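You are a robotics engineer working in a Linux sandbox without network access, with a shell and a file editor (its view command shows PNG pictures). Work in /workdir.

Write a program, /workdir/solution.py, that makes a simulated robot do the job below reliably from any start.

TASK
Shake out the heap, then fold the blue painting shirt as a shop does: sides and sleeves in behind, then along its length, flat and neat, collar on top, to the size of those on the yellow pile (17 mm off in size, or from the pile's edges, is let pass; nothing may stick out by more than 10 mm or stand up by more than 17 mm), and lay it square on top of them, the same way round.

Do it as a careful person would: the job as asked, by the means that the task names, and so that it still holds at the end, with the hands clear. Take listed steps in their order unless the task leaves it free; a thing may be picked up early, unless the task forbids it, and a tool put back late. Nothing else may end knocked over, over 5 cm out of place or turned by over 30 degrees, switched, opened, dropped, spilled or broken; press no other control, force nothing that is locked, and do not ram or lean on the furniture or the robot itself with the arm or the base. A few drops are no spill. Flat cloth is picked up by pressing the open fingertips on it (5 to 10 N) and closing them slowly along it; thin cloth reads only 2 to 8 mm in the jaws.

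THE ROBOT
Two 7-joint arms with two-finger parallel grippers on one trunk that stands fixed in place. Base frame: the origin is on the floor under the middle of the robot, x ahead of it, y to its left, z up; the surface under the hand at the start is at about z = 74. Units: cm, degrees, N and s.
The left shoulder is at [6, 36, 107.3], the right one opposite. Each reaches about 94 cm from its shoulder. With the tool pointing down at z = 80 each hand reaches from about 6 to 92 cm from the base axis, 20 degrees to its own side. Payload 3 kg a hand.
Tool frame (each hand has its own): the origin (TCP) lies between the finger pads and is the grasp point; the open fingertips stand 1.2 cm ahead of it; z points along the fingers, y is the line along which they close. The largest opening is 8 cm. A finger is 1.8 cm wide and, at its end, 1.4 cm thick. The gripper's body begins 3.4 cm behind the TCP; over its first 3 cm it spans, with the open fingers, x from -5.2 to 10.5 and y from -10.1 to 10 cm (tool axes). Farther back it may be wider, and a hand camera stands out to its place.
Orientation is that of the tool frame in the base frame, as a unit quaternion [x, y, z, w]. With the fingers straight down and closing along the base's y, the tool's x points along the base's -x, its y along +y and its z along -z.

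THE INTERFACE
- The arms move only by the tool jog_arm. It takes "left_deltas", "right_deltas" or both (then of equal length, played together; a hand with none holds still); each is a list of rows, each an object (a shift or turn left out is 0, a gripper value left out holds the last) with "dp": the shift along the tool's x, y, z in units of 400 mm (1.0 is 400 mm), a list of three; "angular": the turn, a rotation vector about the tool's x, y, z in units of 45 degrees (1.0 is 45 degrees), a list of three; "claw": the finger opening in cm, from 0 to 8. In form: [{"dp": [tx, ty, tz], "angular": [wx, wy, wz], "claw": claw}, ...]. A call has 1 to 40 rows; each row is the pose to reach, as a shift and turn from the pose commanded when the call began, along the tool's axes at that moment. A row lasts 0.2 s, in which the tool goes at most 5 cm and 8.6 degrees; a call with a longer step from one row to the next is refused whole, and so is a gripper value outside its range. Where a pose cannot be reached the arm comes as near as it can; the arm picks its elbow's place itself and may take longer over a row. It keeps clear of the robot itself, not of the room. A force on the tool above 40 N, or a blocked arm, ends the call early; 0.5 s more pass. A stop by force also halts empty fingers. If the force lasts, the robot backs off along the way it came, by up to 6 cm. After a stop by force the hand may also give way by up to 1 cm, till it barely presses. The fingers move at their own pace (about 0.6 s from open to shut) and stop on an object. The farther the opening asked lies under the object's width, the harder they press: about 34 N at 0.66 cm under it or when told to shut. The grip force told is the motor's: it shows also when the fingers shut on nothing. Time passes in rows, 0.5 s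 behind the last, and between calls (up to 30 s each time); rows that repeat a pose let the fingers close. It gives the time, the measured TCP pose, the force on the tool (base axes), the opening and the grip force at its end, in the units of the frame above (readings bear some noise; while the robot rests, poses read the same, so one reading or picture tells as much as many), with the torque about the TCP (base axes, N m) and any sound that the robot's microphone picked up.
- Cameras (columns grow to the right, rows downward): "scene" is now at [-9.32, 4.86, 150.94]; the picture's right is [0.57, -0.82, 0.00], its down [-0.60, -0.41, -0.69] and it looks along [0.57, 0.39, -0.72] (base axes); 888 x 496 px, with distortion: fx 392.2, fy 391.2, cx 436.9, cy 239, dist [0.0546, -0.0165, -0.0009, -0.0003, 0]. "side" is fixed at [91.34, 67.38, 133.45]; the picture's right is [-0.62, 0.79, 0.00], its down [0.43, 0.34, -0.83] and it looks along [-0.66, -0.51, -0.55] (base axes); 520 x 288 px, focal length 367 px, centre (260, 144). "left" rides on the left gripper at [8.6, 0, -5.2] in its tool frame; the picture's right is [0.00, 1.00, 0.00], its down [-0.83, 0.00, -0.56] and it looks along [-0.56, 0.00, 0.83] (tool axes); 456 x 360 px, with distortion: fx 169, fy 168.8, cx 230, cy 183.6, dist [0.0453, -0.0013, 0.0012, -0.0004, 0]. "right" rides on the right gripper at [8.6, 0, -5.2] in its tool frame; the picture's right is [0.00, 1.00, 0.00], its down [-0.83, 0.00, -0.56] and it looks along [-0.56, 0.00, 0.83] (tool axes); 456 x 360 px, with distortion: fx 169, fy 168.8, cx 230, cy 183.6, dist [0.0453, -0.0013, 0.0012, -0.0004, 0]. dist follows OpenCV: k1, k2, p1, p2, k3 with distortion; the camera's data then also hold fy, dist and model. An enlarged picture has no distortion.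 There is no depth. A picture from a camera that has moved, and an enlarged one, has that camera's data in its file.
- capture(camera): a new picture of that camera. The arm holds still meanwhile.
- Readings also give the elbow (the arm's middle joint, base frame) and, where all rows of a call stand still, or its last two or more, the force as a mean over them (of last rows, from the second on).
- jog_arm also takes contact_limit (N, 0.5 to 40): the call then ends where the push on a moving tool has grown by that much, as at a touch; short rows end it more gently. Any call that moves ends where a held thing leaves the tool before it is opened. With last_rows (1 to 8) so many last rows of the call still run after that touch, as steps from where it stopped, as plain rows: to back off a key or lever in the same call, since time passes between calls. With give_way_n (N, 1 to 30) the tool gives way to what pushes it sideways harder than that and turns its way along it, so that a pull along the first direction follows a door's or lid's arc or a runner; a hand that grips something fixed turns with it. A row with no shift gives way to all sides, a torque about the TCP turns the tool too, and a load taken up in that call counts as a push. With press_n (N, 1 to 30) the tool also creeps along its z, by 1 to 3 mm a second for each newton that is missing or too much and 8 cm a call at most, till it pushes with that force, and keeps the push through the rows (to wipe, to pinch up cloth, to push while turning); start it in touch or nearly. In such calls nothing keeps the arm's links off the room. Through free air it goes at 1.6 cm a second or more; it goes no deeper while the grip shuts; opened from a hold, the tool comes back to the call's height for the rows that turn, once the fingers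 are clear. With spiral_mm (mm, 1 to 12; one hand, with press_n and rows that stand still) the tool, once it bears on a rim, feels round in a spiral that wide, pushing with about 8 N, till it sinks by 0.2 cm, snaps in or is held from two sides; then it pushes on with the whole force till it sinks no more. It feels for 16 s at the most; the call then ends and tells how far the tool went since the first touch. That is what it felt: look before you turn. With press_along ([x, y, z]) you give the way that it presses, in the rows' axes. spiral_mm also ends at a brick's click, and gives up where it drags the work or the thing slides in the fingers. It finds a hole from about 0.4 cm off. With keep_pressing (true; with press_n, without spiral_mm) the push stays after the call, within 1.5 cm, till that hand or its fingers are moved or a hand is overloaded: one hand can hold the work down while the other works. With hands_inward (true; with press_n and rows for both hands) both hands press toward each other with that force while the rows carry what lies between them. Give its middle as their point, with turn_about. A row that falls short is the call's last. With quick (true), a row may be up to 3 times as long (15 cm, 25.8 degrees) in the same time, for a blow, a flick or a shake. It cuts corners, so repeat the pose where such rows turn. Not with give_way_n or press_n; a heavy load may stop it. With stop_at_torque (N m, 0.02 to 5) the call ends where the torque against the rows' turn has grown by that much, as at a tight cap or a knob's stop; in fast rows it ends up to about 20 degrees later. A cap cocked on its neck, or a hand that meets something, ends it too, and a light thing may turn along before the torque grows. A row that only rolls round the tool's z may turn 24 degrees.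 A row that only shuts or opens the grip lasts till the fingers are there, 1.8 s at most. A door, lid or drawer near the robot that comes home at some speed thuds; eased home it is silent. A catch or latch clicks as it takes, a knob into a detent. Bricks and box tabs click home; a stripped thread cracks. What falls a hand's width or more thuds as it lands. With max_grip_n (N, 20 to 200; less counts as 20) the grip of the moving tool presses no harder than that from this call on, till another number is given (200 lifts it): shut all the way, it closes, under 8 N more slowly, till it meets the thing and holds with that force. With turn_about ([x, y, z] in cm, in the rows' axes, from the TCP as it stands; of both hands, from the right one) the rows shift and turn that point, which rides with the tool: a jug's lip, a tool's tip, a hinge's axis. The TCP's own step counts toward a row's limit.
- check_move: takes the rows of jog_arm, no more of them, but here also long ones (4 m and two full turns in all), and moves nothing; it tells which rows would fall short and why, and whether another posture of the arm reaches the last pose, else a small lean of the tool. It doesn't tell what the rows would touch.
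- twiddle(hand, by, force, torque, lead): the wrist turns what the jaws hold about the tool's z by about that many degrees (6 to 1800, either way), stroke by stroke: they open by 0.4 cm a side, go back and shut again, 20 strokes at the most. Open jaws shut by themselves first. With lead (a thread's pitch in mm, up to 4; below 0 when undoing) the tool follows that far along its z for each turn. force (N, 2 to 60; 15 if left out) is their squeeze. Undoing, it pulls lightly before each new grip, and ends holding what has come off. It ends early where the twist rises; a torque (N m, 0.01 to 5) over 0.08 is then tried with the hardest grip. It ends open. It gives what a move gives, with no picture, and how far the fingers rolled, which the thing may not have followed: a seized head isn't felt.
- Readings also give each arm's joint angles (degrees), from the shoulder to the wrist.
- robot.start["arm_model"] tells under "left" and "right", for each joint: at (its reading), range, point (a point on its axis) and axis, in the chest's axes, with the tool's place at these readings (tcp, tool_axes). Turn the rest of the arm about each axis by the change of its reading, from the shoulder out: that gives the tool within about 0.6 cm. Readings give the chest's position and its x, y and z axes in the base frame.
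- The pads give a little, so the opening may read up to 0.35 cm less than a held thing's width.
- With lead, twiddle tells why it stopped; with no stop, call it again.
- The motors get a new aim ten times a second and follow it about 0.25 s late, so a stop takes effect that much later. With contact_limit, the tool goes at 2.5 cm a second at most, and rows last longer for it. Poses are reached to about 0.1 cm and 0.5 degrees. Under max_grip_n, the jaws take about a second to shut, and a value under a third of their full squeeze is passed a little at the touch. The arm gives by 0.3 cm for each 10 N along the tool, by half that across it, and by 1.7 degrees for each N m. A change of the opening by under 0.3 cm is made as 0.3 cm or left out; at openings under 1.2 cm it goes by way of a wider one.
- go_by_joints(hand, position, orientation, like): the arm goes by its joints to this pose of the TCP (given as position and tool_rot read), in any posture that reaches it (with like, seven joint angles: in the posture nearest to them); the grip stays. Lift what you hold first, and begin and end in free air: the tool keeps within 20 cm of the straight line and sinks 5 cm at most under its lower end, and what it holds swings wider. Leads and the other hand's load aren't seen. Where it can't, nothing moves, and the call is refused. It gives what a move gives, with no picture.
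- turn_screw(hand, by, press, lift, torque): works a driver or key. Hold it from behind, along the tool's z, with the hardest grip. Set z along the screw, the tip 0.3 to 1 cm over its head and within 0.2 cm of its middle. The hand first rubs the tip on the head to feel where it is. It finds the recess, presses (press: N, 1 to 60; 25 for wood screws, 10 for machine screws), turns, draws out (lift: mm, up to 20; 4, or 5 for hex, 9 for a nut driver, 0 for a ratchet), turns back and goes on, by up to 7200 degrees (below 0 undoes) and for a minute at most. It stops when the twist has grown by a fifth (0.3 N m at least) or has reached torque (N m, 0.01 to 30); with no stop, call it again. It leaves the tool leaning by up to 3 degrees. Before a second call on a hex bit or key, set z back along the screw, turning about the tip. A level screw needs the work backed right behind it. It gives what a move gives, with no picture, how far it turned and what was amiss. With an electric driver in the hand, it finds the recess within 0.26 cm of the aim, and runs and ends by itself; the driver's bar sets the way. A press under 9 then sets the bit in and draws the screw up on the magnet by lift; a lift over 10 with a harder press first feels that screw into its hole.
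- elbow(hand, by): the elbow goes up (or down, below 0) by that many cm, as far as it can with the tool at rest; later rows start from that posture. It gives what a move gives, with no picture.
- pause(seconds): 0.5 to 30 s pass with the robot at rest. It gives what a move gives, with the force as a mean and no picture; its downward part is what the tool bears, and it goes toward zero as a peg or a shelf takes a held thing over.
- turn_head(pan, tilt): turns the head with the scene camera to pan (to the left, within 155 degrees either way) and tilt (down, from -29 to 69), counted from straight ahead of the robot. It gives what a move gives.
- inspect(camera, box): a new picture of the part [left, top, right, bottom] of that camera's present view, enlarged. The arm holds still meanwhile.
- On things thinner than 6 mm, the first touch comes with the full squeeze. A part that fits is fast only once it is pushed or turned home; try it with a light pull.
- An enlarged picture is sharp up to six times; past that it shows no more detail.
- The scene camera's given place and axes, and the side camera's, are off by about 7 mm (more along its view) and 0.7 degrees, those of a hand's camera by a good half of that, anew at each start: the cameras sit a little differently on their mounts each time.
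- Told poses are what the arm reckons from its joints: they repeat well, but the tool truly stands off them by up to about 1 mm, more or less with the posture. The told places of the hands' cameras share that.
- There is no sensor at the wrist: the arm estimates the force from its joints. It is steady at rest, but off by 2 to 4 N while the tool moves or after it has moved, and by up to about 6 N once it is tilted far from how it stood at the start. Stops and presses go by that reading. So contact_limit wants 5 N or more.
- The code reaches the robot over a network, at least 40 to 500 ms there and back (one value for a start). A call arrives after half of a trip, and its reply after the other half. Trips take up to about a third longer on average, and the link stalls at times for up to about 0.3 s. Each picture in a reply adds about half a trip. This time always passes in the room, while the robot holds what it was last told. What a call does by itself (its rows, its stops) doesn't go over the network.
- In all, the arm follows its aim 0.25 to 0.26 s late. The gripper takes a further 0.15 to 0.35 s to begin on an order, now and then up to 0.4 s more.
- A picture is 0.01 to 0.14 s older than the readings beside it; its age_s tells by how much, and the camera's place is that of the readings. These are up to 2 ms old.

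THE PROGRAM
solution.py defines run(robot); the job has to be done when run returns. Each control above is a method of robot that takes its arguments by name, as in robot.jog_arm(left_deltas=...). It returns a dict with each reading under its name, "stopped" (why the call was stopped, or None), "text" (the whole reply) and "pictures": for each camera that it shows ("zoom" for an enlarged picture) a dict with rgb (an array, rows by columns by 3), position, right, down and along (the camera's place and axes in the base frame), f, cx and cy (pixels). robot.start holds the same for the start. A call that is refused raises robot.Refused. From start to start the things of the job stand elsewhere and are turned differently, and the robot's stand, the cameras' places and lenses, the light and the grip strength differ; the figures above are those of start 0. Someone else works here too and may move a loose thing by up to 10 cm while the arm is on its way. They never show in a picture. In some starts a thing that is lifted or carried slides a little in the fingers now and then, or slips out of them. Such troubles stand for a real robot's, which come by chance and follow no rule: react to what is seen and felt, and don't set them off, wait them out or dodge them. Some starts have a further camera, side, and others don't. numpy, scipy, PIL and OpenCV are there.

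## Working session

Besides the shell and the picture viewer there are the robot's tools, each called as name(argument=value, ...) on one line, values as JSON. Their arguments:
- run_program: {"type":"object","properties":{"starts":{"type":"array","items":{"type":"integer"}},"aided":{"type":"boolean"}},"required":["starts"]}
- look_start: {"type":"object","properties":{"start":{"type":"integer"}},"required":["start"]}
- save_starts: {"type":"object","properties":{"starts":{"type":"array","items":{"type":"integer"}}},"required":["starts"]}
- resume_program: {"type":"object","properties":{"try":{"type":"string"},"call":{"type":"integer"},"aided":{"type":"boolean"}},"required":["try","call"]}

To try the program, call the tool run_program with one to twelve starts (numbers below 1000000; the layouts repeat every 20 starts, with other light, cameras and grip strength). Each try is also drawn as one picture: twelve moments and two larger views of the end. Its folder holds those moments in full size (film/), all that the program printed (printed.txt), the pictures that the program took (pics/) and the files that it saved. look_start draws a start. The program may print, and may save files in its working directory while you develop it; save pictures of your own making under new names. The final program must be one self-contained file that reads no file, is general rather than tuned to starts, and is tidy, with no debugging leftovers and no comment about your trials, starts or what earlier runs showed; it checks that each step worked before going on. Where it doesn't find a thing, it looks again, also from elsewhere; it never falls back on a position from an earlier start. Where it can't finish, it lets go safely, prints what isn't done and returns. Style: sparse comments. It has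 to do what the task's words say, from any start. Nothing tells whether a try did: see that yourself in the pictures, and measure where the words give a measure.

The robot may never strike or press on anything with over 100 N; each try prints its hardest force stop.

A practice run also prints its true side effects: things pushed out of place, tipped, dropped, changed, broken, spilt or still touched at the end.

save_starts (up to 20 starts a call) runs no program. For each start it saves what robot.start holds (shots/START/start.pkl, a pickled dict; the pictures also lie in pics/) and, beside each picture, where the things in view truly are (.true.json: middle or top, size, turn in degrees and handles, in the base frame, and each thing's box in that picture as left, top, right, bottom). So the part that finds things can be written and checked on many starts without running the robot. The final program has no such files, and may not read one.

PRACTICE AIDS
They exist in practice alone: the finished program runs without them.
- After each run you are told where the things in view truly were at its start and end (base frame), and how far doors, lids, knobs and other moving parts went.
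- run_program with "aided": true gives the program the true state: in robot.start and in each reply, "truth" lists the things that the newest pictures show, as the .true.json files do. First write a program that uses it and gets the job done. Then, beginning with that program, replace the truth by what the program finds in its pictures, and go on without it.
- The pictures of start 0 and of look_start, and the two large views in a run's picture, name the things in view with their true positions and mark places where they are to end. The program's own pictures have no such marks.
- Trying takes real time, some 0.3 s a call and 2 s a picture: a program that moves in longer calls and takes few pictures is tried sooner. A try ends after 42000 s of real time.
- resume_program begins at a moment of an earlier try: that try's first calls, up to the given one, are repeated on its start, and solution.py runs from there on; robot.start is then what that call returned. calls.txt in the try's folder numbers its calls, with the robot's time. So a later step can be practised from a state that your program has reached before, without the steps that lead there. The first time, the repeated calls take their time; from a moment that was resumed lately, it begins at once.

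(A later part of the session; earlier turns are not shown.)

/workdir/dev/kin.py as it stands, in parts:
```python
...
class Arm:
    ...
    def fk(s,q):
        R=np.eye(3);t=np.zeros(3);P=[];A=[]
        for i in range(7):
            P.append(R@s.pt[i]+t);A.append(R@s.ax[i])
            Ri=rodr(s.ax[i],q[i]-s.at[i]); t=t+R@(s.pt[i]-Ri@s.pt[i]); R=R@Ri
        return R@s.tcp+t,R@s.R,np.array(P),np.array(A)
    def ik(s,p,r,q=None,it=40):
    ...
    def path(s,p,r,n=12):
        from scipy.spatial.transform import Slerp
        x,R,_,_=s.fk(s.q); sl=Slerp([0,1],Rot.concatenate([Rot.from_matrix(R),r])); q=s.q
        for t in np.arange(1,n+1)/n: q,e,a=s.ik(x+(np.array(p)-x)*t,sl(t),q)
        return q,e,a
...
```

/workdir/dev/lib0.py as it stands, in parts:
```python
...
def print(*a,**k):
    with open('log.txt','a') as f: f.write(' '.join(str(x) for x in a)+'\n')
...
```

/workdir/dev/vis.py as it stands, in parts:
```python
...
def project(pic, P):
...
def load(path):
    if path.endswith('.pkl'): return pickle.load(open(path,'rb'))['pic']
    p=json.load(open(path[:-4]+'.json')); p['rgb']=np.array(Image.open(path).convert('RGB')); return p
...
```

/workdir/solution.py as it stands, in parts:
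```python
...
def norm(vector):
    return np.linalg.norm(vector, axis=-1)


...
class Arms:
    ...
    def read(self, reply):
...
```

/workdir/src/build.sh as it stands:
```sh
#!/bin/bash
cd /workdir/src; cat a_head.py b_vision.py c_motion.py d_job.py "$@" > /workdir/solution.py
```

```bash
cd /workdir/src; cat > mock2.py <<'E'
import sys, pickle, numpy as np, cv2, os, inspect as insp
from scipy.spatial.transform import Rotation as Rot
sys.path.insert(0,'/workdir/dev')
from kin import Arm
from vis import project
from piles import P as PILES
def U(a): return np.array([np.cos(np.radians(a)),np.sin(np.radians(a))])
def H(v): return np.degrees(np.arctan2(v[1],v[0]))
NECK=[(-5.6,1.2),(-4.7,0),(-3.3,.7),(-1.5,1.15),(1.5,1.15),(3.3,.7),(4.7,0),(5.6,1.2)]
FLAT=[(-15.5,43.5),(-15,18),(-17.5,18),(-16,6),(-13.3,4.6)]+NECK+[(13.3,4.6),(16,6),(17.5,18),(15,18),(15.5,43.5)]
ONCE=[(-15.5,43.5),(-19,25),(-14.5,17.2),(-18.5,19.8),(-24.3,11.7),(-13.3,4.6)]+NECK+[(13.3,4.6),(24.3,11.7)]
AFOLD=[(-15.5,43.5),(-15,18),(-17.5,18),(-16,6),(-13.3,4.6)]+NECK+[(9.2,2.8),(9.2,43.5)]
STRIP=[(-9.2,43.5),(-9.2,2.8)]+NECK+[(9.2,2.8),(9.2,43.5)]
PACK=[(-8.6,22.3),(-9.2,1)]+NECK+[(9.2,1),(8.6,22.3)]
def place(shape,neck,facing):
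    s=np.array(shape,float); return np.array(neck)+s[:,:1]*U(facing-90)-s[:,1:]*U(facing)
SPOTS=[(-6,14),(-2,14),(2,14),(6,14),(6,18),(-3,20),(1,19),(4,25),(-4,27)]
def seg(p,q,n=7): return np.linspace(p,q,n)
class Mock:
    class Refused(Exception): pass
    def __init__(s,k,wrong=False,mirror=False,verbose=False):
        s.start=pickle.load(open(f'/workdir/shots/{k}/start.pkl','rb')); s.t=0; s.k=k; s.v=verbose
        s.arm={h:Arm(h,s.start) for h in ('left','right')}; s.w={'left':8,'right':8}
        s.poly=np.array([(46,30),(50,45),(60,48),(66,40),(60,28)],float); s.spots=[]; s.wrong=wrong; s.mirror=mirror; s.checks=0
        s.err=np.array([.3,-.25,0]); s.warn=[]; s.mingap={}
    def where(s):
        return [f.function for f in insp.stack() if f.filename.endswith('solution.py')]
    def state(s,pics={}):
        d={'stopped':None,'text':'','time_s':round(s.t,1),'pictures':pics}
        for h,a in s.arm.items():
            x,R,P,A=a.fk(a.q)
            d.update({h+'_position':x.tolist(),h+'_tool_rot':Rot.from_matrix(R).as_quat().tolist(),h+'_contact_force':[0,0,0],h+'_grip_width':s.w[h],h+'_finger_force':0,h+'_joint angles':np.degrees(a.q).round(1).tolist(),h+'_elbow':P[3].tolist()})
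        return d
    def gap(s):
        pts=[];rad=[]
        for a in s.arm.values():
            x,R,P,A=a.fk(a.q); z=R[:,2]; F=x-21*z; W=F+(P[5]-F)-A[5]*((P[5]-F)@A[5]); E=P[3]-A[3]*((P[3]-P[1])@A[3])
            parts=[(seg(P[1],E),7),(seg(E,W),6.5),(seg(W,F,3),5.5),(seg(F-5*z,x-12*z),5),(seg(x-6.5*z-R[:,1]*7,x-6.5*z+R[:,1]*7),3.2),(seg(x-6*z,x-6*z+R[:,0]*8.5,3),2)]
            pts.append(np.vstack([p for p,_ in parts])); rad.append(np.concatenate([[r]*len(p) for p,r in parts]))
        return (np.linalg.norm(pts[0][:,None]-pts[1][None],axis=2)-rad[0][:,None]-rad[1][None]).min()
    def play(s,rows,quick=False,long=False):
        n=len(next(iter(rows.values()))); assert 1<=n<=40 and all(len(r)==n for r in rows.values()),n
        o={h:s.arm[h].fk(s.arm[h].q)[:2] for h in rows}; last={h:(np.zeros(3),Rot.identity()) for h in rows}; worst={}; gap=99
        for i in range(n):
            for h,r in rows.items():
                a=s.arm[h]; dp=np.array(r[i].get('dp',[0,0,0]))*40; dr=Rot.from_rotvec(np.array(r[i].get('angular',[0,0,0]))*np.pi/4)
                m=3 if quick else 1
                if not long: assert np.linalg.norm(dp-last[h][0])<=5*m and np.degrees((last[h][1].inv()*dr).magnitude())<=8.6*m,(h,i,dp,last[h][0])
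                last[h]=(dp,dr); tgt=(o[h][0]+o[h][1]@dp,Rot.from_matrix(o[h][1])*dr)
                a.q,e,an=a.path(*tgt,2) if long else a.ik(*tgt,it=25)
                if e>.3 or an>1.5: worst[h]=max(worst.get(h,(0,)),(round(float(e),1),round(float(an),1),i,np.degrees(a.q).round().tolist()))
                if 'claw' in r[i] and not long: assert 0<=r[i]['claw']<=8; s.w[h]=max(r[i]['claw'],.4)
            gap=min(gap,s.gap())
        return n,worst,gap
    def jog_arm(s,left_deltas=None,right_deltas=None,quick=False,**kw):
        rows={h:r for h,r in (('left',left_deltas),('right',right_deltas)) if r}; was=dict(s.w)
        before={h:np.array(s.state()[h+'_position'][:2]) for h in s.arm}
        n,worst,gap=s.play(rows,quick); wh=s.where(); tag='/'.join(w for w in wh[::-1] if w not in('run','work','jog','move'))
        if worst: s.warn.append(f'SHORT {tag} {worst}')
        if gap<2: s.warn.append(f'GAP {tag} {gap:.1f}')
        s.t+=(.45 if 'press_n' in kw else .2)*n+.7+('press_n' in kw)*1.3
        st=s.state(); L,R=np.array(st['left_position'][:2]),np.array(st['right_position'][:2])
        if s.v: print(f'{s.t:6.1f} {tag:45s} n={n} gap={gap:.0f}',np.round(st['left_position'],1),np.round(st['right_position'],1))
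        if 'trail' in wh and st['left_position'][2]<80: s.poly=np.array([L+(3,-2),L+(-3,2),(40,36),(43,26),(52,32)]); s.spots=[]
        if any(was[h]<1 and s.w[h]>1 for h in s.w):
            L,R=before['left'],before['right']
            if 'lay_diagonal' in wh:
                a=H(L-R); f=a-38.6-90; s.poly=place(ONCE,(0,0),f); s.poly+=R-2*U(a)-s.poly[-1]
                if s.mirror: d=(s.poly-(L+R)/2)@U(a); s.poly=s.poly-2*d[:,None]*U(a); s.mirror=False
            elif 'turn_round' in wh or ('lay_flat' in wh and 'tug' not in wh):
                f=H(L-R)-90; s.neck=((L+R)/2+4.9*U(f),f); s.set(FLAT,'lay_flat' in wh); s.wrong=False
            elif 'tug' in wh: s.neck=(L+2.7*U(s.neck[1]),s.neck[1]); s.set(FLAT,True)
            elif 'fold_behind' in wh:
                f=H(L-R); first=not hasattr(s,'first'); s.first=1
                s.neck=(L+3.7*U(f)+(8.25 if first else -8.25)*U(f+90),f); s.set(AFOLD if first else STRIP,True)
            elif 'lay_on_pile' in wh:
                f=H(L-R)-90; s.neck=((L+R)/2+20.3*U(f),f); s.poly=place(PACK,*s.neck); s.spots=[]; s.z=79.2
        return st
    z=74.3
    def set(s,shape,spots):
        s.poly=place(shape,*s.neck); s.poly[:,0]=np.maximum(s.poly[:,0],34.2); s.spots=place(SPOTS,*s.neck) if spots else []
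    def check_move(s,left_deltas=None,right_deltas=None):
        rows={h:r for h,r in (('left',left_deltas),('right',right_deltas)) if r}; q={h:a.q.copy() for h,a in s.arm.items()}
        n,worst,gap=s.play(rows,long=True); s.checks+=1
        for h in q: s.arm[h].q=q[h]
        if worst or gap<0: s.warn.append(f'check {s.where()[2]} {worst} gap {gap:.1f}')
        return {'text':'short' if worst or gap<0 else 'every row is in reach'}
    def turn_head(s,**k): s.t+=1; return s.state()
    def go_by_joints(s,hand,position,orientation,like=None):
        a=s.arm[hand]; a.q,e,an=a.ik(np.array(position),Rot.from_quat(orientation),np.radians(like),it=60); s.t+=2.5; s.warn.append('untwist '+hand); return s.state()
    def shot(s,camera,box=None):
        p=dict(s.start['pictures'][camera]); p={k:(np.array(v,float) if k in('position','right','down','along') else v) for k,v in p.items()}; true=p
        if camera in s.arm:
            x,R,_,_=s.arm[camera].fk(s.arm[camera].q)
            p.update(position=x+R@[8.6,0,-5.2],right=R@[0,1,0],down=R@[-.8275,0,-.5615],along=R@[-.5615,0,.8275])
            if box:
                m=456/(box[2]-box[0]); p.pop('dist'); p.pop('fy'); p.update(f=169*m,cx=(230-box[0])*m,cy=(183.6-box[1])*m)
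            true=dict(p,position=p['position']+s.err[0]*p['right']+s.err[1]*p['down'])
        im=np.full_like(p['rgb'],160)
        def fill(pts,z,c): 
            pts=np.array(pts,float); pts=np.vstack([np.linspace(a,b,8) for a,b in zip(pts,np.roll(pts,-1,0))])
            if pts.shape[1]==2: pts=np.c_[pts,np.full(len(pts),z)]
            cv2.fillPoly(im,[(project(true,pts)*16).astype(np.int32)],c,cv2.LINE_AA,4)
        ring=np.array([U(a) for a in range(0,360,45)])
        if camera in s.arm: fill([(34.5,-20),(34.5,95),(25,95),(25,-20)],74,(150,100,50))
        t=PILES[s.k]; f=t['yaw']+90; n=np.array(t['centre'][:2])+11.15*U(f)
        fill(place(PACK,n,f),77.1,(220,180,60))
        for q in place(SPOTS[:7],n,f): fill(q+ring*.9,78.2,(230,230,230))
        if 'take_shoulders' in s.where():
            st=s.state(); L,R=np.array(st['left_position']),np.array(st['right_position']); v=(L-R)/np.linalg.norm(L-R)
            fill([L+3*v,R-3*v,R-3*v-[0,0,40],L+3*v-[0,0,40]],0,(25,60,120))
            if not s.wrong:
                for u,d in SPOTS: fill([(L+R)/2+(u+a)*v-[0,0,d-4+b] for a,b in ring],0,(150,150,60))
        else:
            fill(s.poly,s.z,(75,125,195))
            for q in s.spots: fill(q+ring*.8,s.z,(230,220,100))
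        p['rgb']=im; s.t+=.3; s.last=im
        return p
    def capture(s,camera): return s.state({camera:s.shot(camera)})
    def inspect(s,camera,box): return s.state({'zoom':s.shot(camera,box)})
if __name__=='__main__':
    g={}; exec(compile(open('/workdir/solution.py').read(),'solution.py','exec'),g)
    os.makedirs('/tmp/mock',exist_ok=True); os.chdir('/tmp/mock')
    for k in sys.argv[2:]:
        m=Mock(int(k),'w' in sys.argv[1],'m' in sys.argv[1],'v' in sys.argv[1]); print('== start',k); g['run'](m)
        print('   time',round(m.t),'checks',m.checks); [print('   ',w[:230]) for w in m.warn[:12]]
E
time python mock2.py vwm 9
```

```text
== start 9
   5.9 survey/<genexpr>/look                         n=21 gap=24 [ 47.2  43.  112.9] [ 58.6 -15.8 102.2]
   7.6 survey/<genexpr>/look                         n=5 gap=42 [ 50.6  42.  114.3] [ 62. -20. 100.]
  12.6 survey/<genexpr>/look                         n=20 gap=45 [ 60.   42.  114.3] [ 62. -20. 100.]
  14.7 survey/<genexpr>/look                         n=7 gap=44 [ 63.4  42.  114.3] [ 62. -20. 100.]
  17.8 survey/look                                   n=9 gap=14 [ 70.3   9.1 102.3] [ 62. -20. 100.]
  20.6 see_shirt/look                                n=9 gap=14 [ 66.4  42.  114.3] [ 62. -20. 100.]
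  23.8 shake_out/pick/descend                        n=11 gap=37 [47.2 30.8 77.5] [ 62. -20. 100.]
  27.6 shake_out/pick/pinch                          n=4 gap=38 [47.2 30.8 77.5] [ 62. -20. 100.]
  31.1 shake_out/trail                               n=14 gap=34 [ 41.9  24.  132.4] [ 62. -20. 100.]
  33.4 shake_out/trail/shake                         n=8 gap=32 [ 41.9  24.  132.4] [ 62. -20. 100.]
  38.3 shake_out/trail                               n=21 gap=34 [63.6 71.  78.2] [ 62. -20. 100.]
  40.0 shake_out/release                             n=5 gap=58 [63.6 71.  86.2] [ 62. -20. 100.]
  42.7 shake_out/see_shirt/look                      n=10 gap=49 [ 63.4  47.  114.3] [ 62. -20. 100.]
  46.1 shake_out/pick/descend                        n=12 gap=35 [43.5 27.4 76.7] [ 62. -20. 100.]
  49.9 shake_out/pick/pinch                          n=4 gap=36 [43.5 27.4 76.7] [ 62. -20. 100.]
  53.4 shake_out/trail                               n=14 gap=32 [ 41.9  24.  132.4] [ 62. -20. 100.]
  55.7 shake_out/trail/shake                         n=8 gap=32 [ 41.9  24.  132.4] [ 62. -20. 100.]
  61.0 shake_out/trail                               n=23 gap=18 [63.6 71.  78.2] [ 44.1  20.  100. ]
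  65.0 shake_out/pick/descend                        n=15 gap=16 [63.6 71.  78.2] [43.9 27.4 76.7]
  68.8 shake_out/pick/pinch                          n=4 gap=18 [63.6 71.  78.2] [43.9 27.4 76.7]
  73.7 shake_out/lay_diagonal                        n=21 gap=19 [ 56.7  67.1 117.2] [ 52.   22.8 117.3]
  75.6 shake_out/lay_diagonal/shake                  n=6 gap=23 [ 56.7  67.1 117.2] [ 52.   22.8 117.3]
  79.7 shake_out/lay_diagonal                        n=17 gap=20 [42.7 71.1 77.2] [38.  26.8 77.4]
  81.4 shake_out/lay_diagonal/release                n=5 gap=19 [42.7 71.1 85.2] [38.  26.8 85.4]
  84.7 see_shirt/look                                n=13 gap=23 [ 66.4  42.  114.3] [ 62. -20. 100.]
  88.1 shake_out/pick/descend                        n=12 gap=34 [38.5 23.7 76.7] [ 62. -20. 100.]
  91.9 shake_out/pick/pinch                          n=4 gap=35 [38.5 23.7 76.7] [ 62. -20. 100.]
  95.4 shake_out/trail                               n=14 gap=32 [ 41.9  24.  132.4] [ 62. -20. 100.]
  97.7 shake_out/trail/shake                         n=8 gap=32 [ 41.9  24.  132.4] [ 62. -20. 100.]
 103.0 shake_out/trail                               n=23 gap=18 [63.6 71.  78.2] [ 44.1  20.  100. ]
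 107.0 shake_out/pick/descend                        n=15 gap=16 [63.6 71.  78.2] [43.9 27.4 76.7]
 110.8 shake_out/pick/pinch                          n=4 gap=19 [63.6 71.  78.2] [43.9 27.4 76.7]
 115.7 shake_out/lay_diagonal                        n=21 gap=19 [ 56.7  67.1 117.2] [ 52.   22.8 117.3]
 117.6 shake_out/lay_diagonal/shake                  n=6 gap=23 [ 56.7  67.1 117.2] [ 52.   22.8 117.3]
 121.7 shake_out/lay_diagonal                        n=17 gap=20 [42.7 71.1 77.2] [38.  26.8 77.4]
 123.4 shake_out/lay_diagonal/release                n=5 gap=19 [42.7 71.1 85.2] [38.  26.8 85.4]
 126.7 see_shirt/look                                n=13 gap=23 [ 66.4  42.  114.3] [ 62. -20. 100.]
 132.5 take_shoulders/descend                        n=24 gap=8 [67.8 45.4 76.3] [51.3 29.  76.3]
 136.3 take_shoulders/pinch                          n=4 gap=8 [67.8 45.4 76.3] [51.3 29.  76.3]
 139.6 take_shoulders                                n=13 gap=9 [ 57.3  47.6 122.3] [ 54.   24.7 122.6]
 141.5 take_shoulders/shake                          n=6 gap=16 [ 57.3  47.6 122.3] [ 54.   24.7 122.6]
 146.7 turn_round                                    n=21 gap=0 [61.7 25.  77.3] [38.7 24.9 77.5]
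 148.4 turn_round/release                            n=5 gap=4 [61.7 25.  85.3] [38.7 24.9 85.8]
 153.5 see_shirt/look                                n=22 gap=6 [ 65.6  39.  111.1] [ 59.  -14.1  97.9]
 155.0 see_shirt/look                                n=4 gap=39 [ 66.4  42.  114.3] [ 62. -20. 100.]
 160.0 take_shoulders/descend                        n=20 gap=4 [ 40.9  26.5 101.6] [61.2 20.9 84.9]
 162.3 take_shoulders/descend                        n=8 gap=1 [38.4 24.9 76.3] [61.1 25.  76.4]
 166.1 take_shoulders/pinch                          n=4 gap=5 [38.4 24.9 76.3] [61.1 25.  76.4]
 170.4 take_shoulders                                n=18 gap=7 [ 57.3  47.6 122.3] [ 54.   24.7 122.6]
 172.3 take_shoulders/shake                          n=6 gap=17 [ 57.3  47.6 122.3] [ 54.   24.7 122.6]
 178.1 lay_flat                                      n=24 gap=10 [66.4 46.5 77.2] [65.1 23.3 78.6]
 179.8 lay_flat/release                              n=5 gap=17 [66.4 46.5 82.2] [65.1 23.3 83.8]
 184.1 lay_flat/see_shirt/look                       n=18 gap=21 [ 66.4  38.  114.3] [ 62. -20. 100.]
 188.1 lay_flat/tug/descend                          n=15 gap=38 [68.1 34.6 76.2] [ 62. -20. 100.]
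 191.9 lay_flat/tug/pinch                            n=4 gap=40 [68.1 34.6 76.2] [ 62. -20. 100.]
 193.6 lay_flat/tug                                  n=5 gap=39 [79.7 34.6 75.9] [ 62. -20. 100.]
 195.3 lay_flat/tug/release                          n=5 gap=39 [79.7 34.6 81.9] [ 62. -20. 100.]
 199.4 lay_flat/see_shirt/look                       n=17 gap=39 [ 66.4  38.  114.3] [ 62. -20. 100.]
Starting again, as the hands cannot reach the next grip.
 200.6 let_go                                        n=1 gap=41 [ 66.4  38.  114.3] [ 62. -20. 100.]
 201.7 see_shirt/look                                n=2 gap=41 [ 66.4  42.  114.3] [ 62. -20. 100.]
 205.1 shake_out/pick/descend                        n=12 gap=33 [39.1 22.5 77.5] [ 62. -20. 100.]
 208.9 shake_out/pick/pinch                          n=4 gap=33 [39.1 22.5 77.5] [ 62. -20. 100.]
 212.2 shake_out/trail                               n=13 gap=32 [ 41.9  24.  132.4] [ 62. -20. 100.]
 214.5 shake_out/trail/shake                         n=8 gap=32 [ 41.9  24.  132.4] [ 62. -20. 100.]
 219.4 shake_out/trail                               n=21 gap=34 [63.6 71.  78.2] [ 62. -20. 100.]
 221.1 shake_out/release                             n=5 gap=57 [63.6 71.  86.2] [ 62. -20. 100.]
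 223.8 shake_out/see_shirt/look                      n=10 gap=49 [ 63.4  47.  114.3] [ 62. -20. 100.]
 227.2 shake_out/pick/descend                        n=12 gap=35 [43.4 27.5 76.7] [ 62. -20. 100.]
 231.0 shake_out/pick/pinch                          n=4 gap=36 [43.4 27.5 76.7] [ 62. -20. 100.]
 234.5 shake_out/trail                               n=14 gap=32 [ 41.9  24.  132.4] [ 62. -20. 100.]
 236.8 shake_out/trail/shake                         n=8 gap=32 [ 41.9  24.  132.4] [ 62. -20. 100.]
 242.1 shake_out/trail                               n=23 gap=18 [63.6 71.  78.2] [ 44.1  20.  100. ]
 246.1 shake_out/pick/descend                        n=15 gap=15 [63.6 71.  78.2] [43.9 27.4 76.7]
 249.9 shake_out/pick/pinch                          n=4 gap=18 [63.6 71.  78.2] [43.9 27.4 76.7]
 254.8 shake_out/lay_diagonal                        n=21 gap=18 [ 56.7  67.1 117.2] [ 52.   22.8 117.3]
 256.7 shake_out/lay_diagonal/shake                  n=6 gap=23 [ 56.7  67.1 117.2] [ 52.   22.8 117.3]
 260.8 shake_out/lay_diagonal                        n=17 gap=20 [42.7 71.1 77.2] [38.  26.8 77.4]
 262.5 shake_out/lay_diagonal/release                n=5 gap=19 [42.7 71.1 85.2] [38.  26.8 85.4]
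 265.8 see_shirt/look                                n=13 gap=23 [ 66.4  42.  114.3] [ 62. -20. 100.]
 271.6 take_shoulders/descend                        n=24 gap=8 [67.8 45.4 76.3] [51.3 29.  76.3]
 275.4 take_shoulders/pinch                          n=4 gap=8 [67.8 45.4 76.3] [51.3 29.  76.3]
 278.7 take_shoulders                                n=13 gap=9 [ 57.3  47.6 122.3] [ 54.   24.7 122.6]
 280.6 take_shoulders/shake                          n=6 gap=16 [ 57.3  47.6 122.3] [ 54.   24.7 122.6]
 286.4 lay_flat                                      n=24 gap=10 [66.4 46.5 77.2] [65.1 23.3 78.6]
 288.1 lay_flat/release                              n=5 gap=18 [66.4 46.5 82.2] [65.1 23.3 83.8]
 292.4 lay_flat/see_shirt/look                       n=18 gap=21 [ 66.4  38.  114.3] [ 62. -20. 100.]
 296.4 lay_flat/tug/descend                          n=15 gap=38 [68.1 34.7 76.2] [ 62. -20. 100.]
 300.2 lay_flat/tug/pinch                            n=4 gap=40 [68.1 34.7 76.2] [ 62. -20. 100.]
 301.9 lay_flat/tug                                  n=5 gap=39 [79.7 34.7 75.9] [ 62. -20. 100.]
 303.6 lay_flat/tug/release                          n=5 gap=39 [79.7 34.7 81.9] [ 62. -20. 100.]
 307.7 lay_flat/see_shirt/look                       n=17 gap=39 [ 66.4  38.  114.3] [ 62. -20. 100.]
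Starting again, as the hands cannot reach the next grip.
 308.9 let_go                                        n=1 gap=41 [ 66.4  38.  114.3] [ 62. -20. 100.]
 310.0 see_shirt/look                                n=2 gap=41 [ 66.4  42.  114.3] [ 62. -20. 100.]
 313.4 shake_out/pick/descend                        n=12 gap=33 [39.1 22.5 77.5] [ 62. -20. 100.]
 317.2 shake_out/pick/pinch                          n=4 gap=33 [39.1 22.5 77.5] [ 62. -20. 100.]
 320.5 shake_out/trail                               n=13 gap=32 [ 41.9  24.  132.4] [ 62. -20. 100.]
 322.8 shake_out/trail/shake                         n=8 gap=32 [ 41.9  24.  132.4] [ 62. -20. 100.]
 327.7 shake_out/trail                               n=21 gap=34 [63.6 71.  78.2] [ 62. -20. 100.]
 329.4 shake_out/release                             n=5 gap=57 [63.6 71.  86.2] [ 62. -20. 100.]
 332.1 shake_out/see_shirt/look                      n=10 gap=49 [ 63.4  47.  114.3] [ 62. -20. 100.]
 335.5 shake_out/pick/descend                        n=12 gap=35 [43.4 27.5 76.7] [ 62. -20. 100.]
 339.3 shake_out/pick/pinch                          n=4 gap=36 [43.4 27.5 76.7] [ 62. -20. 100.]
 342.8 shake_out/trail                               n=14 gap=32 [ 41.9  24.  132.4] [ 62. -20. 100.]
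 345.1 shake_out/trail/shake                         n=8 gap=32 [ 41.9  24.  132.4] [ 62. -20. 100.]
 350.4 shake_out/trail                               n=23 gap=18 [63.6 71.  78.2] [ 44.1  20.  100. ]
 354.4 shake_out/pick/descend                        n=15 gap=15 [63.6 71.  78.2] [43.9 27.4 76.7]
 358.2 shake_out/pick/pinch                          n=4 gap=18 [63.6 71.  78.2] [43.9 27.4 76.7]
 363.1 shake_out/lay_diagonal                        n=21 gap=18 [ 56.7  67.1 117.2] [ 52.   22.8 117.3]
 365.0 shake_out/lay_diagonal/shake                  n=6 gap=23 [ 56.7  67.1 117.2] [ 52.   22.8 117.3]
 369.1 shake_out/lay_diagonal                        n=17 gap=20 [42.7 71.1 77.2] [38.  26.8 77.4]
 370.8 shake_out/lay_diagonal/release                n=5 gap=19 [42.7 71.1 85.2] [38.  26.8 85.4]
 374.1 see_shirt/look                                n=13 gap=23 [ 66.4  42.  114.3] [ 62. -20. 100.]
 379.9 take_shoulders/descend                        n=24 gap=8 [67.8 45.4 76.3] [51.3 29.  76.3]
 383.7 take_shoulders/pinch                          n=4 gap=8 [67.8 45.4 76.3] [51.3 29.  76.3]
 387.0 take_shoulders                                n=13 gap=9 [ 57.3  47.6 122.3] [ 54.   24.7 122.6]
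 388.9 take_shoulders/shake                          n=6 gap=16 [ 57.3  47.6 122.3] [ 54.   24.7 122.6]
 394.7 lay_flat                                      n=24 gap=10 [66.4 46.5 77.2] [65.1 23.3 78.6]
 396.4 lay_flat/release                              n=5 gap=18 [66.4 46.5 82.2] [65.1 23.3 83.8]
 400.7 lay_flat/see_shirt/look                       n=18 gap=21 [ 66.4  38.  114.3] [ 62. -20. 100.]
 404.7 lay_flat/tug/descend                          n=15 gap=38 [68.1 34.7 76.2] [ 62. -20. 100.]
 408.5 lay_flat/tug/pinch                            n=4 gap=40 [68.1 34.7 76.2] [ 62. -20. 100.]
 410.2 lay_flat/tug                                  n=5 gap=39 [79.7 34.7 75.9] [ 62. -20. 100.]
 411.9 lay_flat/tug/release                          n=5 gap=39 [79.7 34.7 81.9] [ 62. -20. 100.]
 416.0 lay_flat/see_shirt/look                       n=17 gap=39 [ 66.4  38.  114.3] [ 62. -20. 100.]
Starting again, as the hands cannot reach the next grip.
 417.2 let_go                                        n=1 gap=41 [ 66.4  38.  114.3] [ 62. -20. 100.]
 418.3 see_shirt/look                                n=2 gap=41 [ 66.4  42.  114.3] [ 62. -20. 100.]
 421.7 shake_out/pick/descend                        n=12 gap=33 [39.1 22.5 77.5] [ 62. -20. 100.]
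 425.5 shake_out/pick/pinch                          n=4 gap=33 [39.1 22.5 77.5] [ 62. -20. 100.]
 428.8 shake_out/trail                               n=13 gap=32 [ 41.9  24.  132.4] [ 62. -20. 100.]
 431.1 shake_out/trail/shake                         n=8 gap=32 [ 41.9  24.  132.4] [ 62. -20. 100.]
 436.0 shake_out/trail                               n=21 gap=34 [63.6 71.  78.2] [ 62. -20. 100.]
 437.7 shake_out/release                             n=5 gap=57 [63.6 71.  86.2] [ 62. -20. 100.]
 440.4 shake_out/see_shirt/look                      n=10 gap=49 [ 63.4  47.  114.3] [ 62. -20. 100.]
 443.8 shake_out/pick/descend                        n=12 gap=35 [43.4 27.5 76.7] [ 62. -20. 100.]
 447.6 shake_out/pick/pinch                          n=4 gap=36 [43.4 27.5 76.7] [ 62. -20. 100.]
 451.1 shake_out/trail                               n=14 gap=32 [ 41.9  24.  132.4] [ 62. -20. 100.]
 453.4 shake_out/trail/shake                         n=8 gap=32 [ 41.9  24.  132.4] [ 62. -20. 100.]
 458.7 shake_out/trail                               n=23 gap=18 [63.6 71.  78.2] [ 44.1  20.  100. ]
 462.7 shake_out/pick/descend                        n=15 gap=15 [63.6 71.  78.2] [43.9 27.4 76.7]
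 466.5 shake_out/pick/pinch                          n=4 gap=18 [63.6 71.  78.2] [43.9 27.4 76.7]
 471.4 shake_out/lay_diagonal                        n=21 gap=18 [ 56.7  67.1 117.2] [ 52.   22.8 117.3]
 473.3 shake_out/lay_diagonal/shake                  n=6 gap=23 [ 56.7  67.1 117.2] [ 52.   22.8 117.3]
 477.4 shake_out/lay_diagonal                        n=17 gap=20 [42.7 71.1 77.2] [38.  26.8 77.4]
 479.1 shake_out/lay_diagonal/release                n=5 gap=19 [42.7 71.1 85.2] [38.  26.8 85.4]
 482.4 see_shirt/look                                n=13 gap=23 [ 66.4  42.  114.3] [ 62. -20. 100.]
 488.2 take_shoulders/descend                        n=24 gap=8 [67.8 45.4 76.3] [51.3 29.  76.3]
 492.0 take_shoulders/pinch                          n=4 gap=8 [67.8 45.4 76.3] [51.3 29.  76.3]
 495.3 take_shoulders                                n=13 gap=9 [ 57.3  47.6 122.3] [ 54.   24.7 122.6]
 497.2 take_shoulders/shake                          n=6 gap=16 [ 57.3  47.6 122.3] [ 54.   24.7 122.6]
 503.0 lay_flat                                      n=24 gap=10 [66.4 46.5 77.2] [65.1 23.3 78.6]
 504.7 lay_flat/release                              n=5 gap=18 [66.4 46.5 82.2] [65.1 23.3 83.8]
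 509.0 lay_flat/see_shirt/look                       n=18 gap=21 [ 66.4  38.  114.3] [ 62. -20. 100.]
 513.0 lay_flat/tug/descend                          n=15 gap=38 [68.1 34.7 76.2] [ 62. -20. 100.]
 516.8 lay_flat/tug/pinch                            n=4 gap=40 [68.1 34.7 76.2] [ 62. -20. 100.]
 518.5 lay_flat/tug                                  n=5 gap=39 [79.7 34.7 75.9] [ 62. -20. 100.]
 520.2 lay_flat/tug/release                          n=5 gap=39 [79.7 34.7 81.9] [ 62. -20. 100.]
 524.3 lay_flat/see_shirt/look                       n=17 gap=39 [ 66.4  38.  114.3] [ 62. -20. 100.]
Starting again, as the hands cannot reach the next grip.
 525.5 let_go                                        n=1 gap=41 [ 66.4  38.  114.3] [ 62. -20. 100.]
Not done: the shirt could not be laid out and folded in time.
   time 526 checks 48
    GAP turn_round 0.4
    GAP take_shoulders/descend 1.4
    check fold_behind {} gap -0.6
    check fold_behind {} gap -0.7
    check fold_behind {} gap -0.1
    check fold_behind {} gap -0.2
    check fold_behind {} gap -0.1
    check fold_behind {} gap -0.2
    check fold_behind {} gap -0.5
    check fold_behind {} gap -0.6
    check fold_behind {} gap -0.0
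    check fold_behind {} gap -0.1
real	0m25.264s
user	0m24.762s
sys	0m0.980s
```

```bash
cd /workdir; ls; cat build.sh; wc -l src/*; cat src/a_head.py src/b_vision.py
```

```text
dev
pics
runs
shots
solution.py
src
start0
   47 src/a_head.py
  207 src/b_vision.py
    2 src/build.sh
  158 src/c_motion.py
  462 src/d_job.py
  126 src/mock2.py
   19 src/tv.py
 1021 total
"""Shakes out the blue shirt, folds it like the yellow ones and lays it on their pile.

Lengths are in cm and angles in degrees, in the base frame. A hand's pose is the array
[x, y, z, yaw, lean_x, lean_y, opening]: at yaw 0 the fingers close along y and the camera is
toward -x; the lean points where the fingers point, and its length is their tilt.
"""
from itertools import product

import cv2
import numpy as np
from scipy import ndimage as ndi
from scipy.spatial.transform import Rotation

TABLE = 74.0
TIME_LIMIT = 520
HANDS = ('left', 'right')
SHOULDER = {'left': np.array([6, 36, 107.3]), 'right': np.array([6, -36, 107.3])}
DOWN = Rotation.from_quat([0, 1, 0, 0])
HAND_CAMERA = np.array([8.6, 0, -5.2])
HAND_HULL = np.array([[10.4, 2, -3.9], [10.4, -2, -3.9], [3, 10, -3.7], [3, -10, -3.7],
                      [-3, 10, -3.7], [-3, -10, -3.7], [-5.2, 0, -3.4]])
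PARK = np.array([62., -20, 100, 20, 0, 0, 8])
WORK_AREA = np.array([60., 42])
CELL = 0.2
GRID = np.stack(np.meshgrid(np.arange(24, 104, CELL), np.arange(-24, 92, CELL), indexing='ij'), -1)


class Setback(Exception):
    """A step did not come out as planned."""


def unit(angle):
    return np.array([np.cos(np.radians(angle)), np.sin(np.radians(angle))])


def heading(vector):
    return np.degrees(np.arctan2(vector[1], vector[0]))


def near(angle, middle, period=360):
    return (angle - middle + period / 2) % period - period / 2 + middle


def norm(vector):
    return np.linalg.norm(vector, axis=-1)


# ---------------------------------------------------------------- seeing

def project(picture, points):
    offset = points - np.asarray(picture['position'])
    depth = offset @ picture['along']
    x, y = (offset @ picture[axis] / np.maximum(depth, 1e-3) for axis in ('right', 'down'))
    k1, k2, p1, p2, k3 = picture.get('dist', np.zeros(5))
    r2 = np.minimum(x * x + y * y, 4)
    gain = 1 + r2 * (k1 + r2 * (k2 + r2 * k3))
    x, y = (x * gain + 2 * p1 * x * y + p2 * (r2 + 2 * x * x),
            y * gain + 2 * p2 * x * y + p1 * (r2 + 2 * y * y))
    pixels = np.stack([picture['f'] * x + picture['cx'],
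                       picture.get('fy', picture['f']) * y + picture['cy']], -1)
    return np.where(depth[..., None] > 0, pixels, -9).astype(np.float32)


def from_above(picture, height, grid=GRID):
    """Log colours of a level plane, and where the picture shows it."""
    pixels = project(picture, np.dstack([grid, np.full(grid.shape[:2], height)]))
    seen = ((pixels >= 0) & (pixels <= np.array(picture['rgb'].shape[1::-1]) - 1)).all(-1)
    rgb = cv2.GaussianBlur(picture['rgb'], (0, 0), 0.7)
    rgb = cv2.remap(rgb, pixels, None, cv2.INTER_LINEAR, borderMode=cv2.BORDER_REPLICATE)
    return np.log(rgb.astype(np.float32) + 8), seen


def balanced(colours, where):
    """Log colours relative to the grey of the table."""
    grey = where & (np.ptp(colours, axis=-1) < 0.3)
    return colours - np.median(colours[grey if grey.any() else where], axis=0)


def patches(mask):
    labels, count = ndi.label(mask)
    sizes = np.bincount(labels.ravel(), minlength=count + 1)
    sizes[0] = 0
    return labels, sizes


def count_spots(cloth):
    return int((patches(ndi.binary_fill_holes(cloth) & ~cloth)[1] >= 4).sum())


def find_table_front(picture):
    colours, seen = from_above(picture, TABLE)
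    other = norm(balanced(colours, seen & (GRID[..., 0] > 45))) > 0.35
    beyond = ((other & seen).sum(1) > 0.7 * seen.sum(1)) & (GRID[:, 0, 0] < 45)
    if not beyond.any():
        raise Setback('the front edge of the table is not in view')
    return GRID[beyond, 0, 0].max()


def find_cloth(picture, colour, front, height=TABLE + 0.3):
    """The largest blue or yellow cloth on the table, or None."""
    colours, seen = from_above(picture, height)
    on_table = seen & (GRID[..., 0] > front + 0.5)
    if not on_table.any():
        return None
    colours = balanced(colours, on_table)
    red, green, blue = np.moveaxis(colours, -1, 0)
    if colour == 'blue':
        plain = seen & (blue - red > 0.38) & (blue > green) & (blue > np.where(on_table, -1.7, -0.6))
    else:
        plain = on_table & (red - blue > 0.42) & (red - green < 0.3) & (red > -0.9)
    labels, sizes = patches(ndi.binary_opening(plain, iterations=2))
    if sizes.max() * CELL ** 2 < 60:
        return None
    body = labels == sizes.argmax()
    # Printed spots on the rim belong to the cloth.
    labels, sizes = patches(on_table & ~plain & (np.ptp(colours, axis=-1) > 0.25) & (colours.max(-1) > -0.5))
    spots = (sizes * CELL ** 2 < 9)[labels] & (labels > 0)
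    whole = ndi.binary_closing(body | spots | plain & ndi.binary_dilation(body, iterations=3))
    whole = ndi.binary_fill_holes(ndi.binary_propagation(body, mask=ndi.binary_opening(whole) | body))
    return Shape(whole, whole & plain, seen)


class Shape:
    """A cloth seen from above; its outline runs counter-clockwise in even steps."""
    STEP = 0.25

    def __init__(self, mask, plain, seen):
        self.mask, self.plain = mask, plain
        self.points = GRID[mask]
        self.centre = self.points.mean(0)
        self.cut_off = (ndi.binary_dilation(mask, iterations=2) & ~seen & (GRID[..., 0] > 36)).any()
        contour = max(cv2.findContours(mask.astype(np.uint8), cv2.RETR_EXTERNAL, cv2.CHAIN_APPROX_NONE)[0], key=len)
        line = ndi.gaussian_filter1d(GRID[contour[:, 0, 1], contour[:, 0, 0]], 1, axis=0, mode='wrap')
        if cv2.contourArea(line.astype(np.float32), True) < 0:
            line = line[::-1]
        line = np.vstack([line, line[:1]])
        run = np.r_[0, np.cumsum(norm(np.diff(line, axis=0)))]
        line = np.stack([np.interp(np.arange(0, run[-1], self.STEP), run, c) for c in line.T], -1)
        tangent = np.roll(line, -3, 0) - np.roll(line, 3, 0)
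        self.normal = tangent[:, ::-1] * [1, -1] / np.maximum(norm(tangent), 1e-6)[:, None]
        self.outline = line + self.normal * CELL / 2

    def covers(self, points):
        cells = np.round((points - GRID[0, 0]) / CELL).astype(int)
        cells = np.clip(cells, 0, np.array(self.mask.shape) - 1)
        return self.mask[cells[..., 0], cells[..., 1]]

    def rim(self, inside, way):
        """Where a line from a point of the cloth leaves it for good."""
        line = inside + np.arange(0, 40, 0.1)[:, None] * way
        hits = np.nonzero(self.covers(line))[0]
        if not len(hits):
            raise Setback('the shirt does not lie as expected')
        return line[hits[-1]]

    def farthest(self, way):
        return self.outline[np.argmax(self.outline @ way)]

    def side(self, facing):
        """The straight side that faces about this way: a point on it and the way it truly faces."""
        for _ in range(2):
            out = unit(facing)
            points = self.outline[(self.normal @ out > 0.92) & ((self.outline - self.centre) @ out > 0)]
            if len(points) < 20:
                raise Setback('the cloth has no straight side')
            line = cv2.fitLine(points.astype(np.float32), cv2.DIST_HUBER, 0.2, 0.01, 0.01).ravel()
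            facing = near(heading(line) + 90, facing, 180)
        return line[2:].astype(float), facing

    def tip(self, score, front):
        """The outline's best point on the table, and the way into the cloth from there."""
        tip = self.outline[np.argmax(score(self.outline) - 100 * (self.outline[:, 0] < front + 1))]
        return tip, heading(self.points[norm(self.points - tip) < 5].mean(0) - tip)


class Collar:
    """Two points of an outline taken as the corners of the collar, with the shoulders beside them."""

    def __init__(self, shape, first, last):
        line = np.roll(shape.outline, -first, 0)
        count = (last - first) % len(line)
        a, b = line[0], line[count]
        width = norm(b - a)
        self.middle, self.facing = (a + b) / 2, heading(b - a) - 90
        up, across = unit(self.facing), unit(self.facing + 90)
        depth = (a - line[:count + 1]) @ up
        bow = np.sin(np.linspace(0, np.pi, count + 1)) ** 0.7
        dip = depth @ bow / (bow @ bow)
        self.back = self.middle - up * dip
        self.misfit = ((width - 9.6) / 1.1) ** 2 + ((dip - 1.3) / 0.5) ** 2 + np.mean((depth - dip * bow) ** 2) / 0.03
        behind = self.middle - np.array([[4, 0], [8, 0], [8, 5], [8, -5], [12, 0]]) @ [up, across]
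        self.misfit += 10 * (~shape.covers(behind)).sum()
        self.grips, self.flanks = [], []
        for flank, out in ((line[:-45:-1], -across), (line[count:count + 44], across)):
            end = 14
            while end < 34 and self.bulge(flank[5:end + 3]) < 0.6:
                end += 1
            way = (flank[end] - flank[5]) / norm(flank[end] - flank[5])
            slope = heading([way @ out, -way @ up])
            step = (self.middle - flank[8]) @ up
            self.misfit += ((slope - 24) / 14) ** 2 + ((step - 1.4) / 0.7) ** 2
            self.grips.append(flank[end - 1] - 1.2 * (up * (way @ out) - out * (way @ up)))
            self.flanks.append(norm(flank[end - 1] - flank[0]))
        self.span = width - 0.8 + 0.87 * sum(self.flanks)

    @staticmethod
    def bulge(line):
        return np.abs((line - line[0]) @ unit(heading(line[-1] - line[0]) + 90)).max()


def find_collar(shape, flank, misfit):
    """The best collar whose shoulders run straight for this length, or None."""
    before, after = np.roll(shape.normal, 3, 0), np.roll(shape.normal, -3, 0)
    bend = np.arctan2(before[:, 0] * after[:, 1] - before[:, 1] * after[:, 0], (before * after).sum(1))
    corners = np.nonzero((bend > 0.4) & (bend == ndi.maximum_filter1d(bend, 9, mode='wrap')))[0]
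    found = [Collar(shape, first, last) for first, last in product(corners, corners)
             if 7.5 < (last - first) % len(bend) * shape.STEP < 14]
    found = [collar for collar in found if collar.misfit < misfit and min(collar.flanks) >= flank]
    return min(found, key=lambda collar: collar.misfit, default=None)


def find_height(pictures, shape):
    """The height at which two pictures agree about the print on a cloth."""
    inner = GRID[ndi.binary_erosion(shape.mask, iterations=8)][None, ::3]
    heights = TABLE + np.arange(1, 12, 0.1)
    match = []
    for height in heights:
        tones = [from_above(picture, height, inner)[0][0] @ [-1, 0, 1] for picture in pictures]
        match.append(np.corrcoef(*tones)[0, 1])
    return heights[np.nanargmax(match)]


class Pile:
    """The top yellow shirt; `facing` points from its fold to its collar."""

    def __init__(self, shape, top):
        self.top = top
        self.hull = cv2.convexHull(shape.outline.astype(np.float32))
        _, (a, b), angle = cv2.minAreaRect(self.hull)
        facing = angle if a > b else angle + 90
        facing = (shape.side(facing - 90)[1] + shape.side(facing + 90)[1]) / 2
        printed = GRID[ndi.binary_erosion(shape.mask, iterations=3) & ~shape.plain]
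        if len(printed) and (printed.mean(0) - shape.centre) @ unit(facing) > 0:
            facing += 180
        self.facing = near(facing, 0)
        axes = np.array([unit(self.facing), unit(self.facing + 90)])
        local = shape.outline @ axes.T
        self.length, self.width = np.ptp(local, axis=0)
        self.centre = np.array([(local[:, 0].min() + local[:, 0].max()) / 2, shape.centre @ axes[1]]) @ axes

    def distance(self, point):
        return -cv2.pointPolygonTest(self.hull, (float(point[0]), float(point[1])), True)

cat: build.sh: No such file or directory
```

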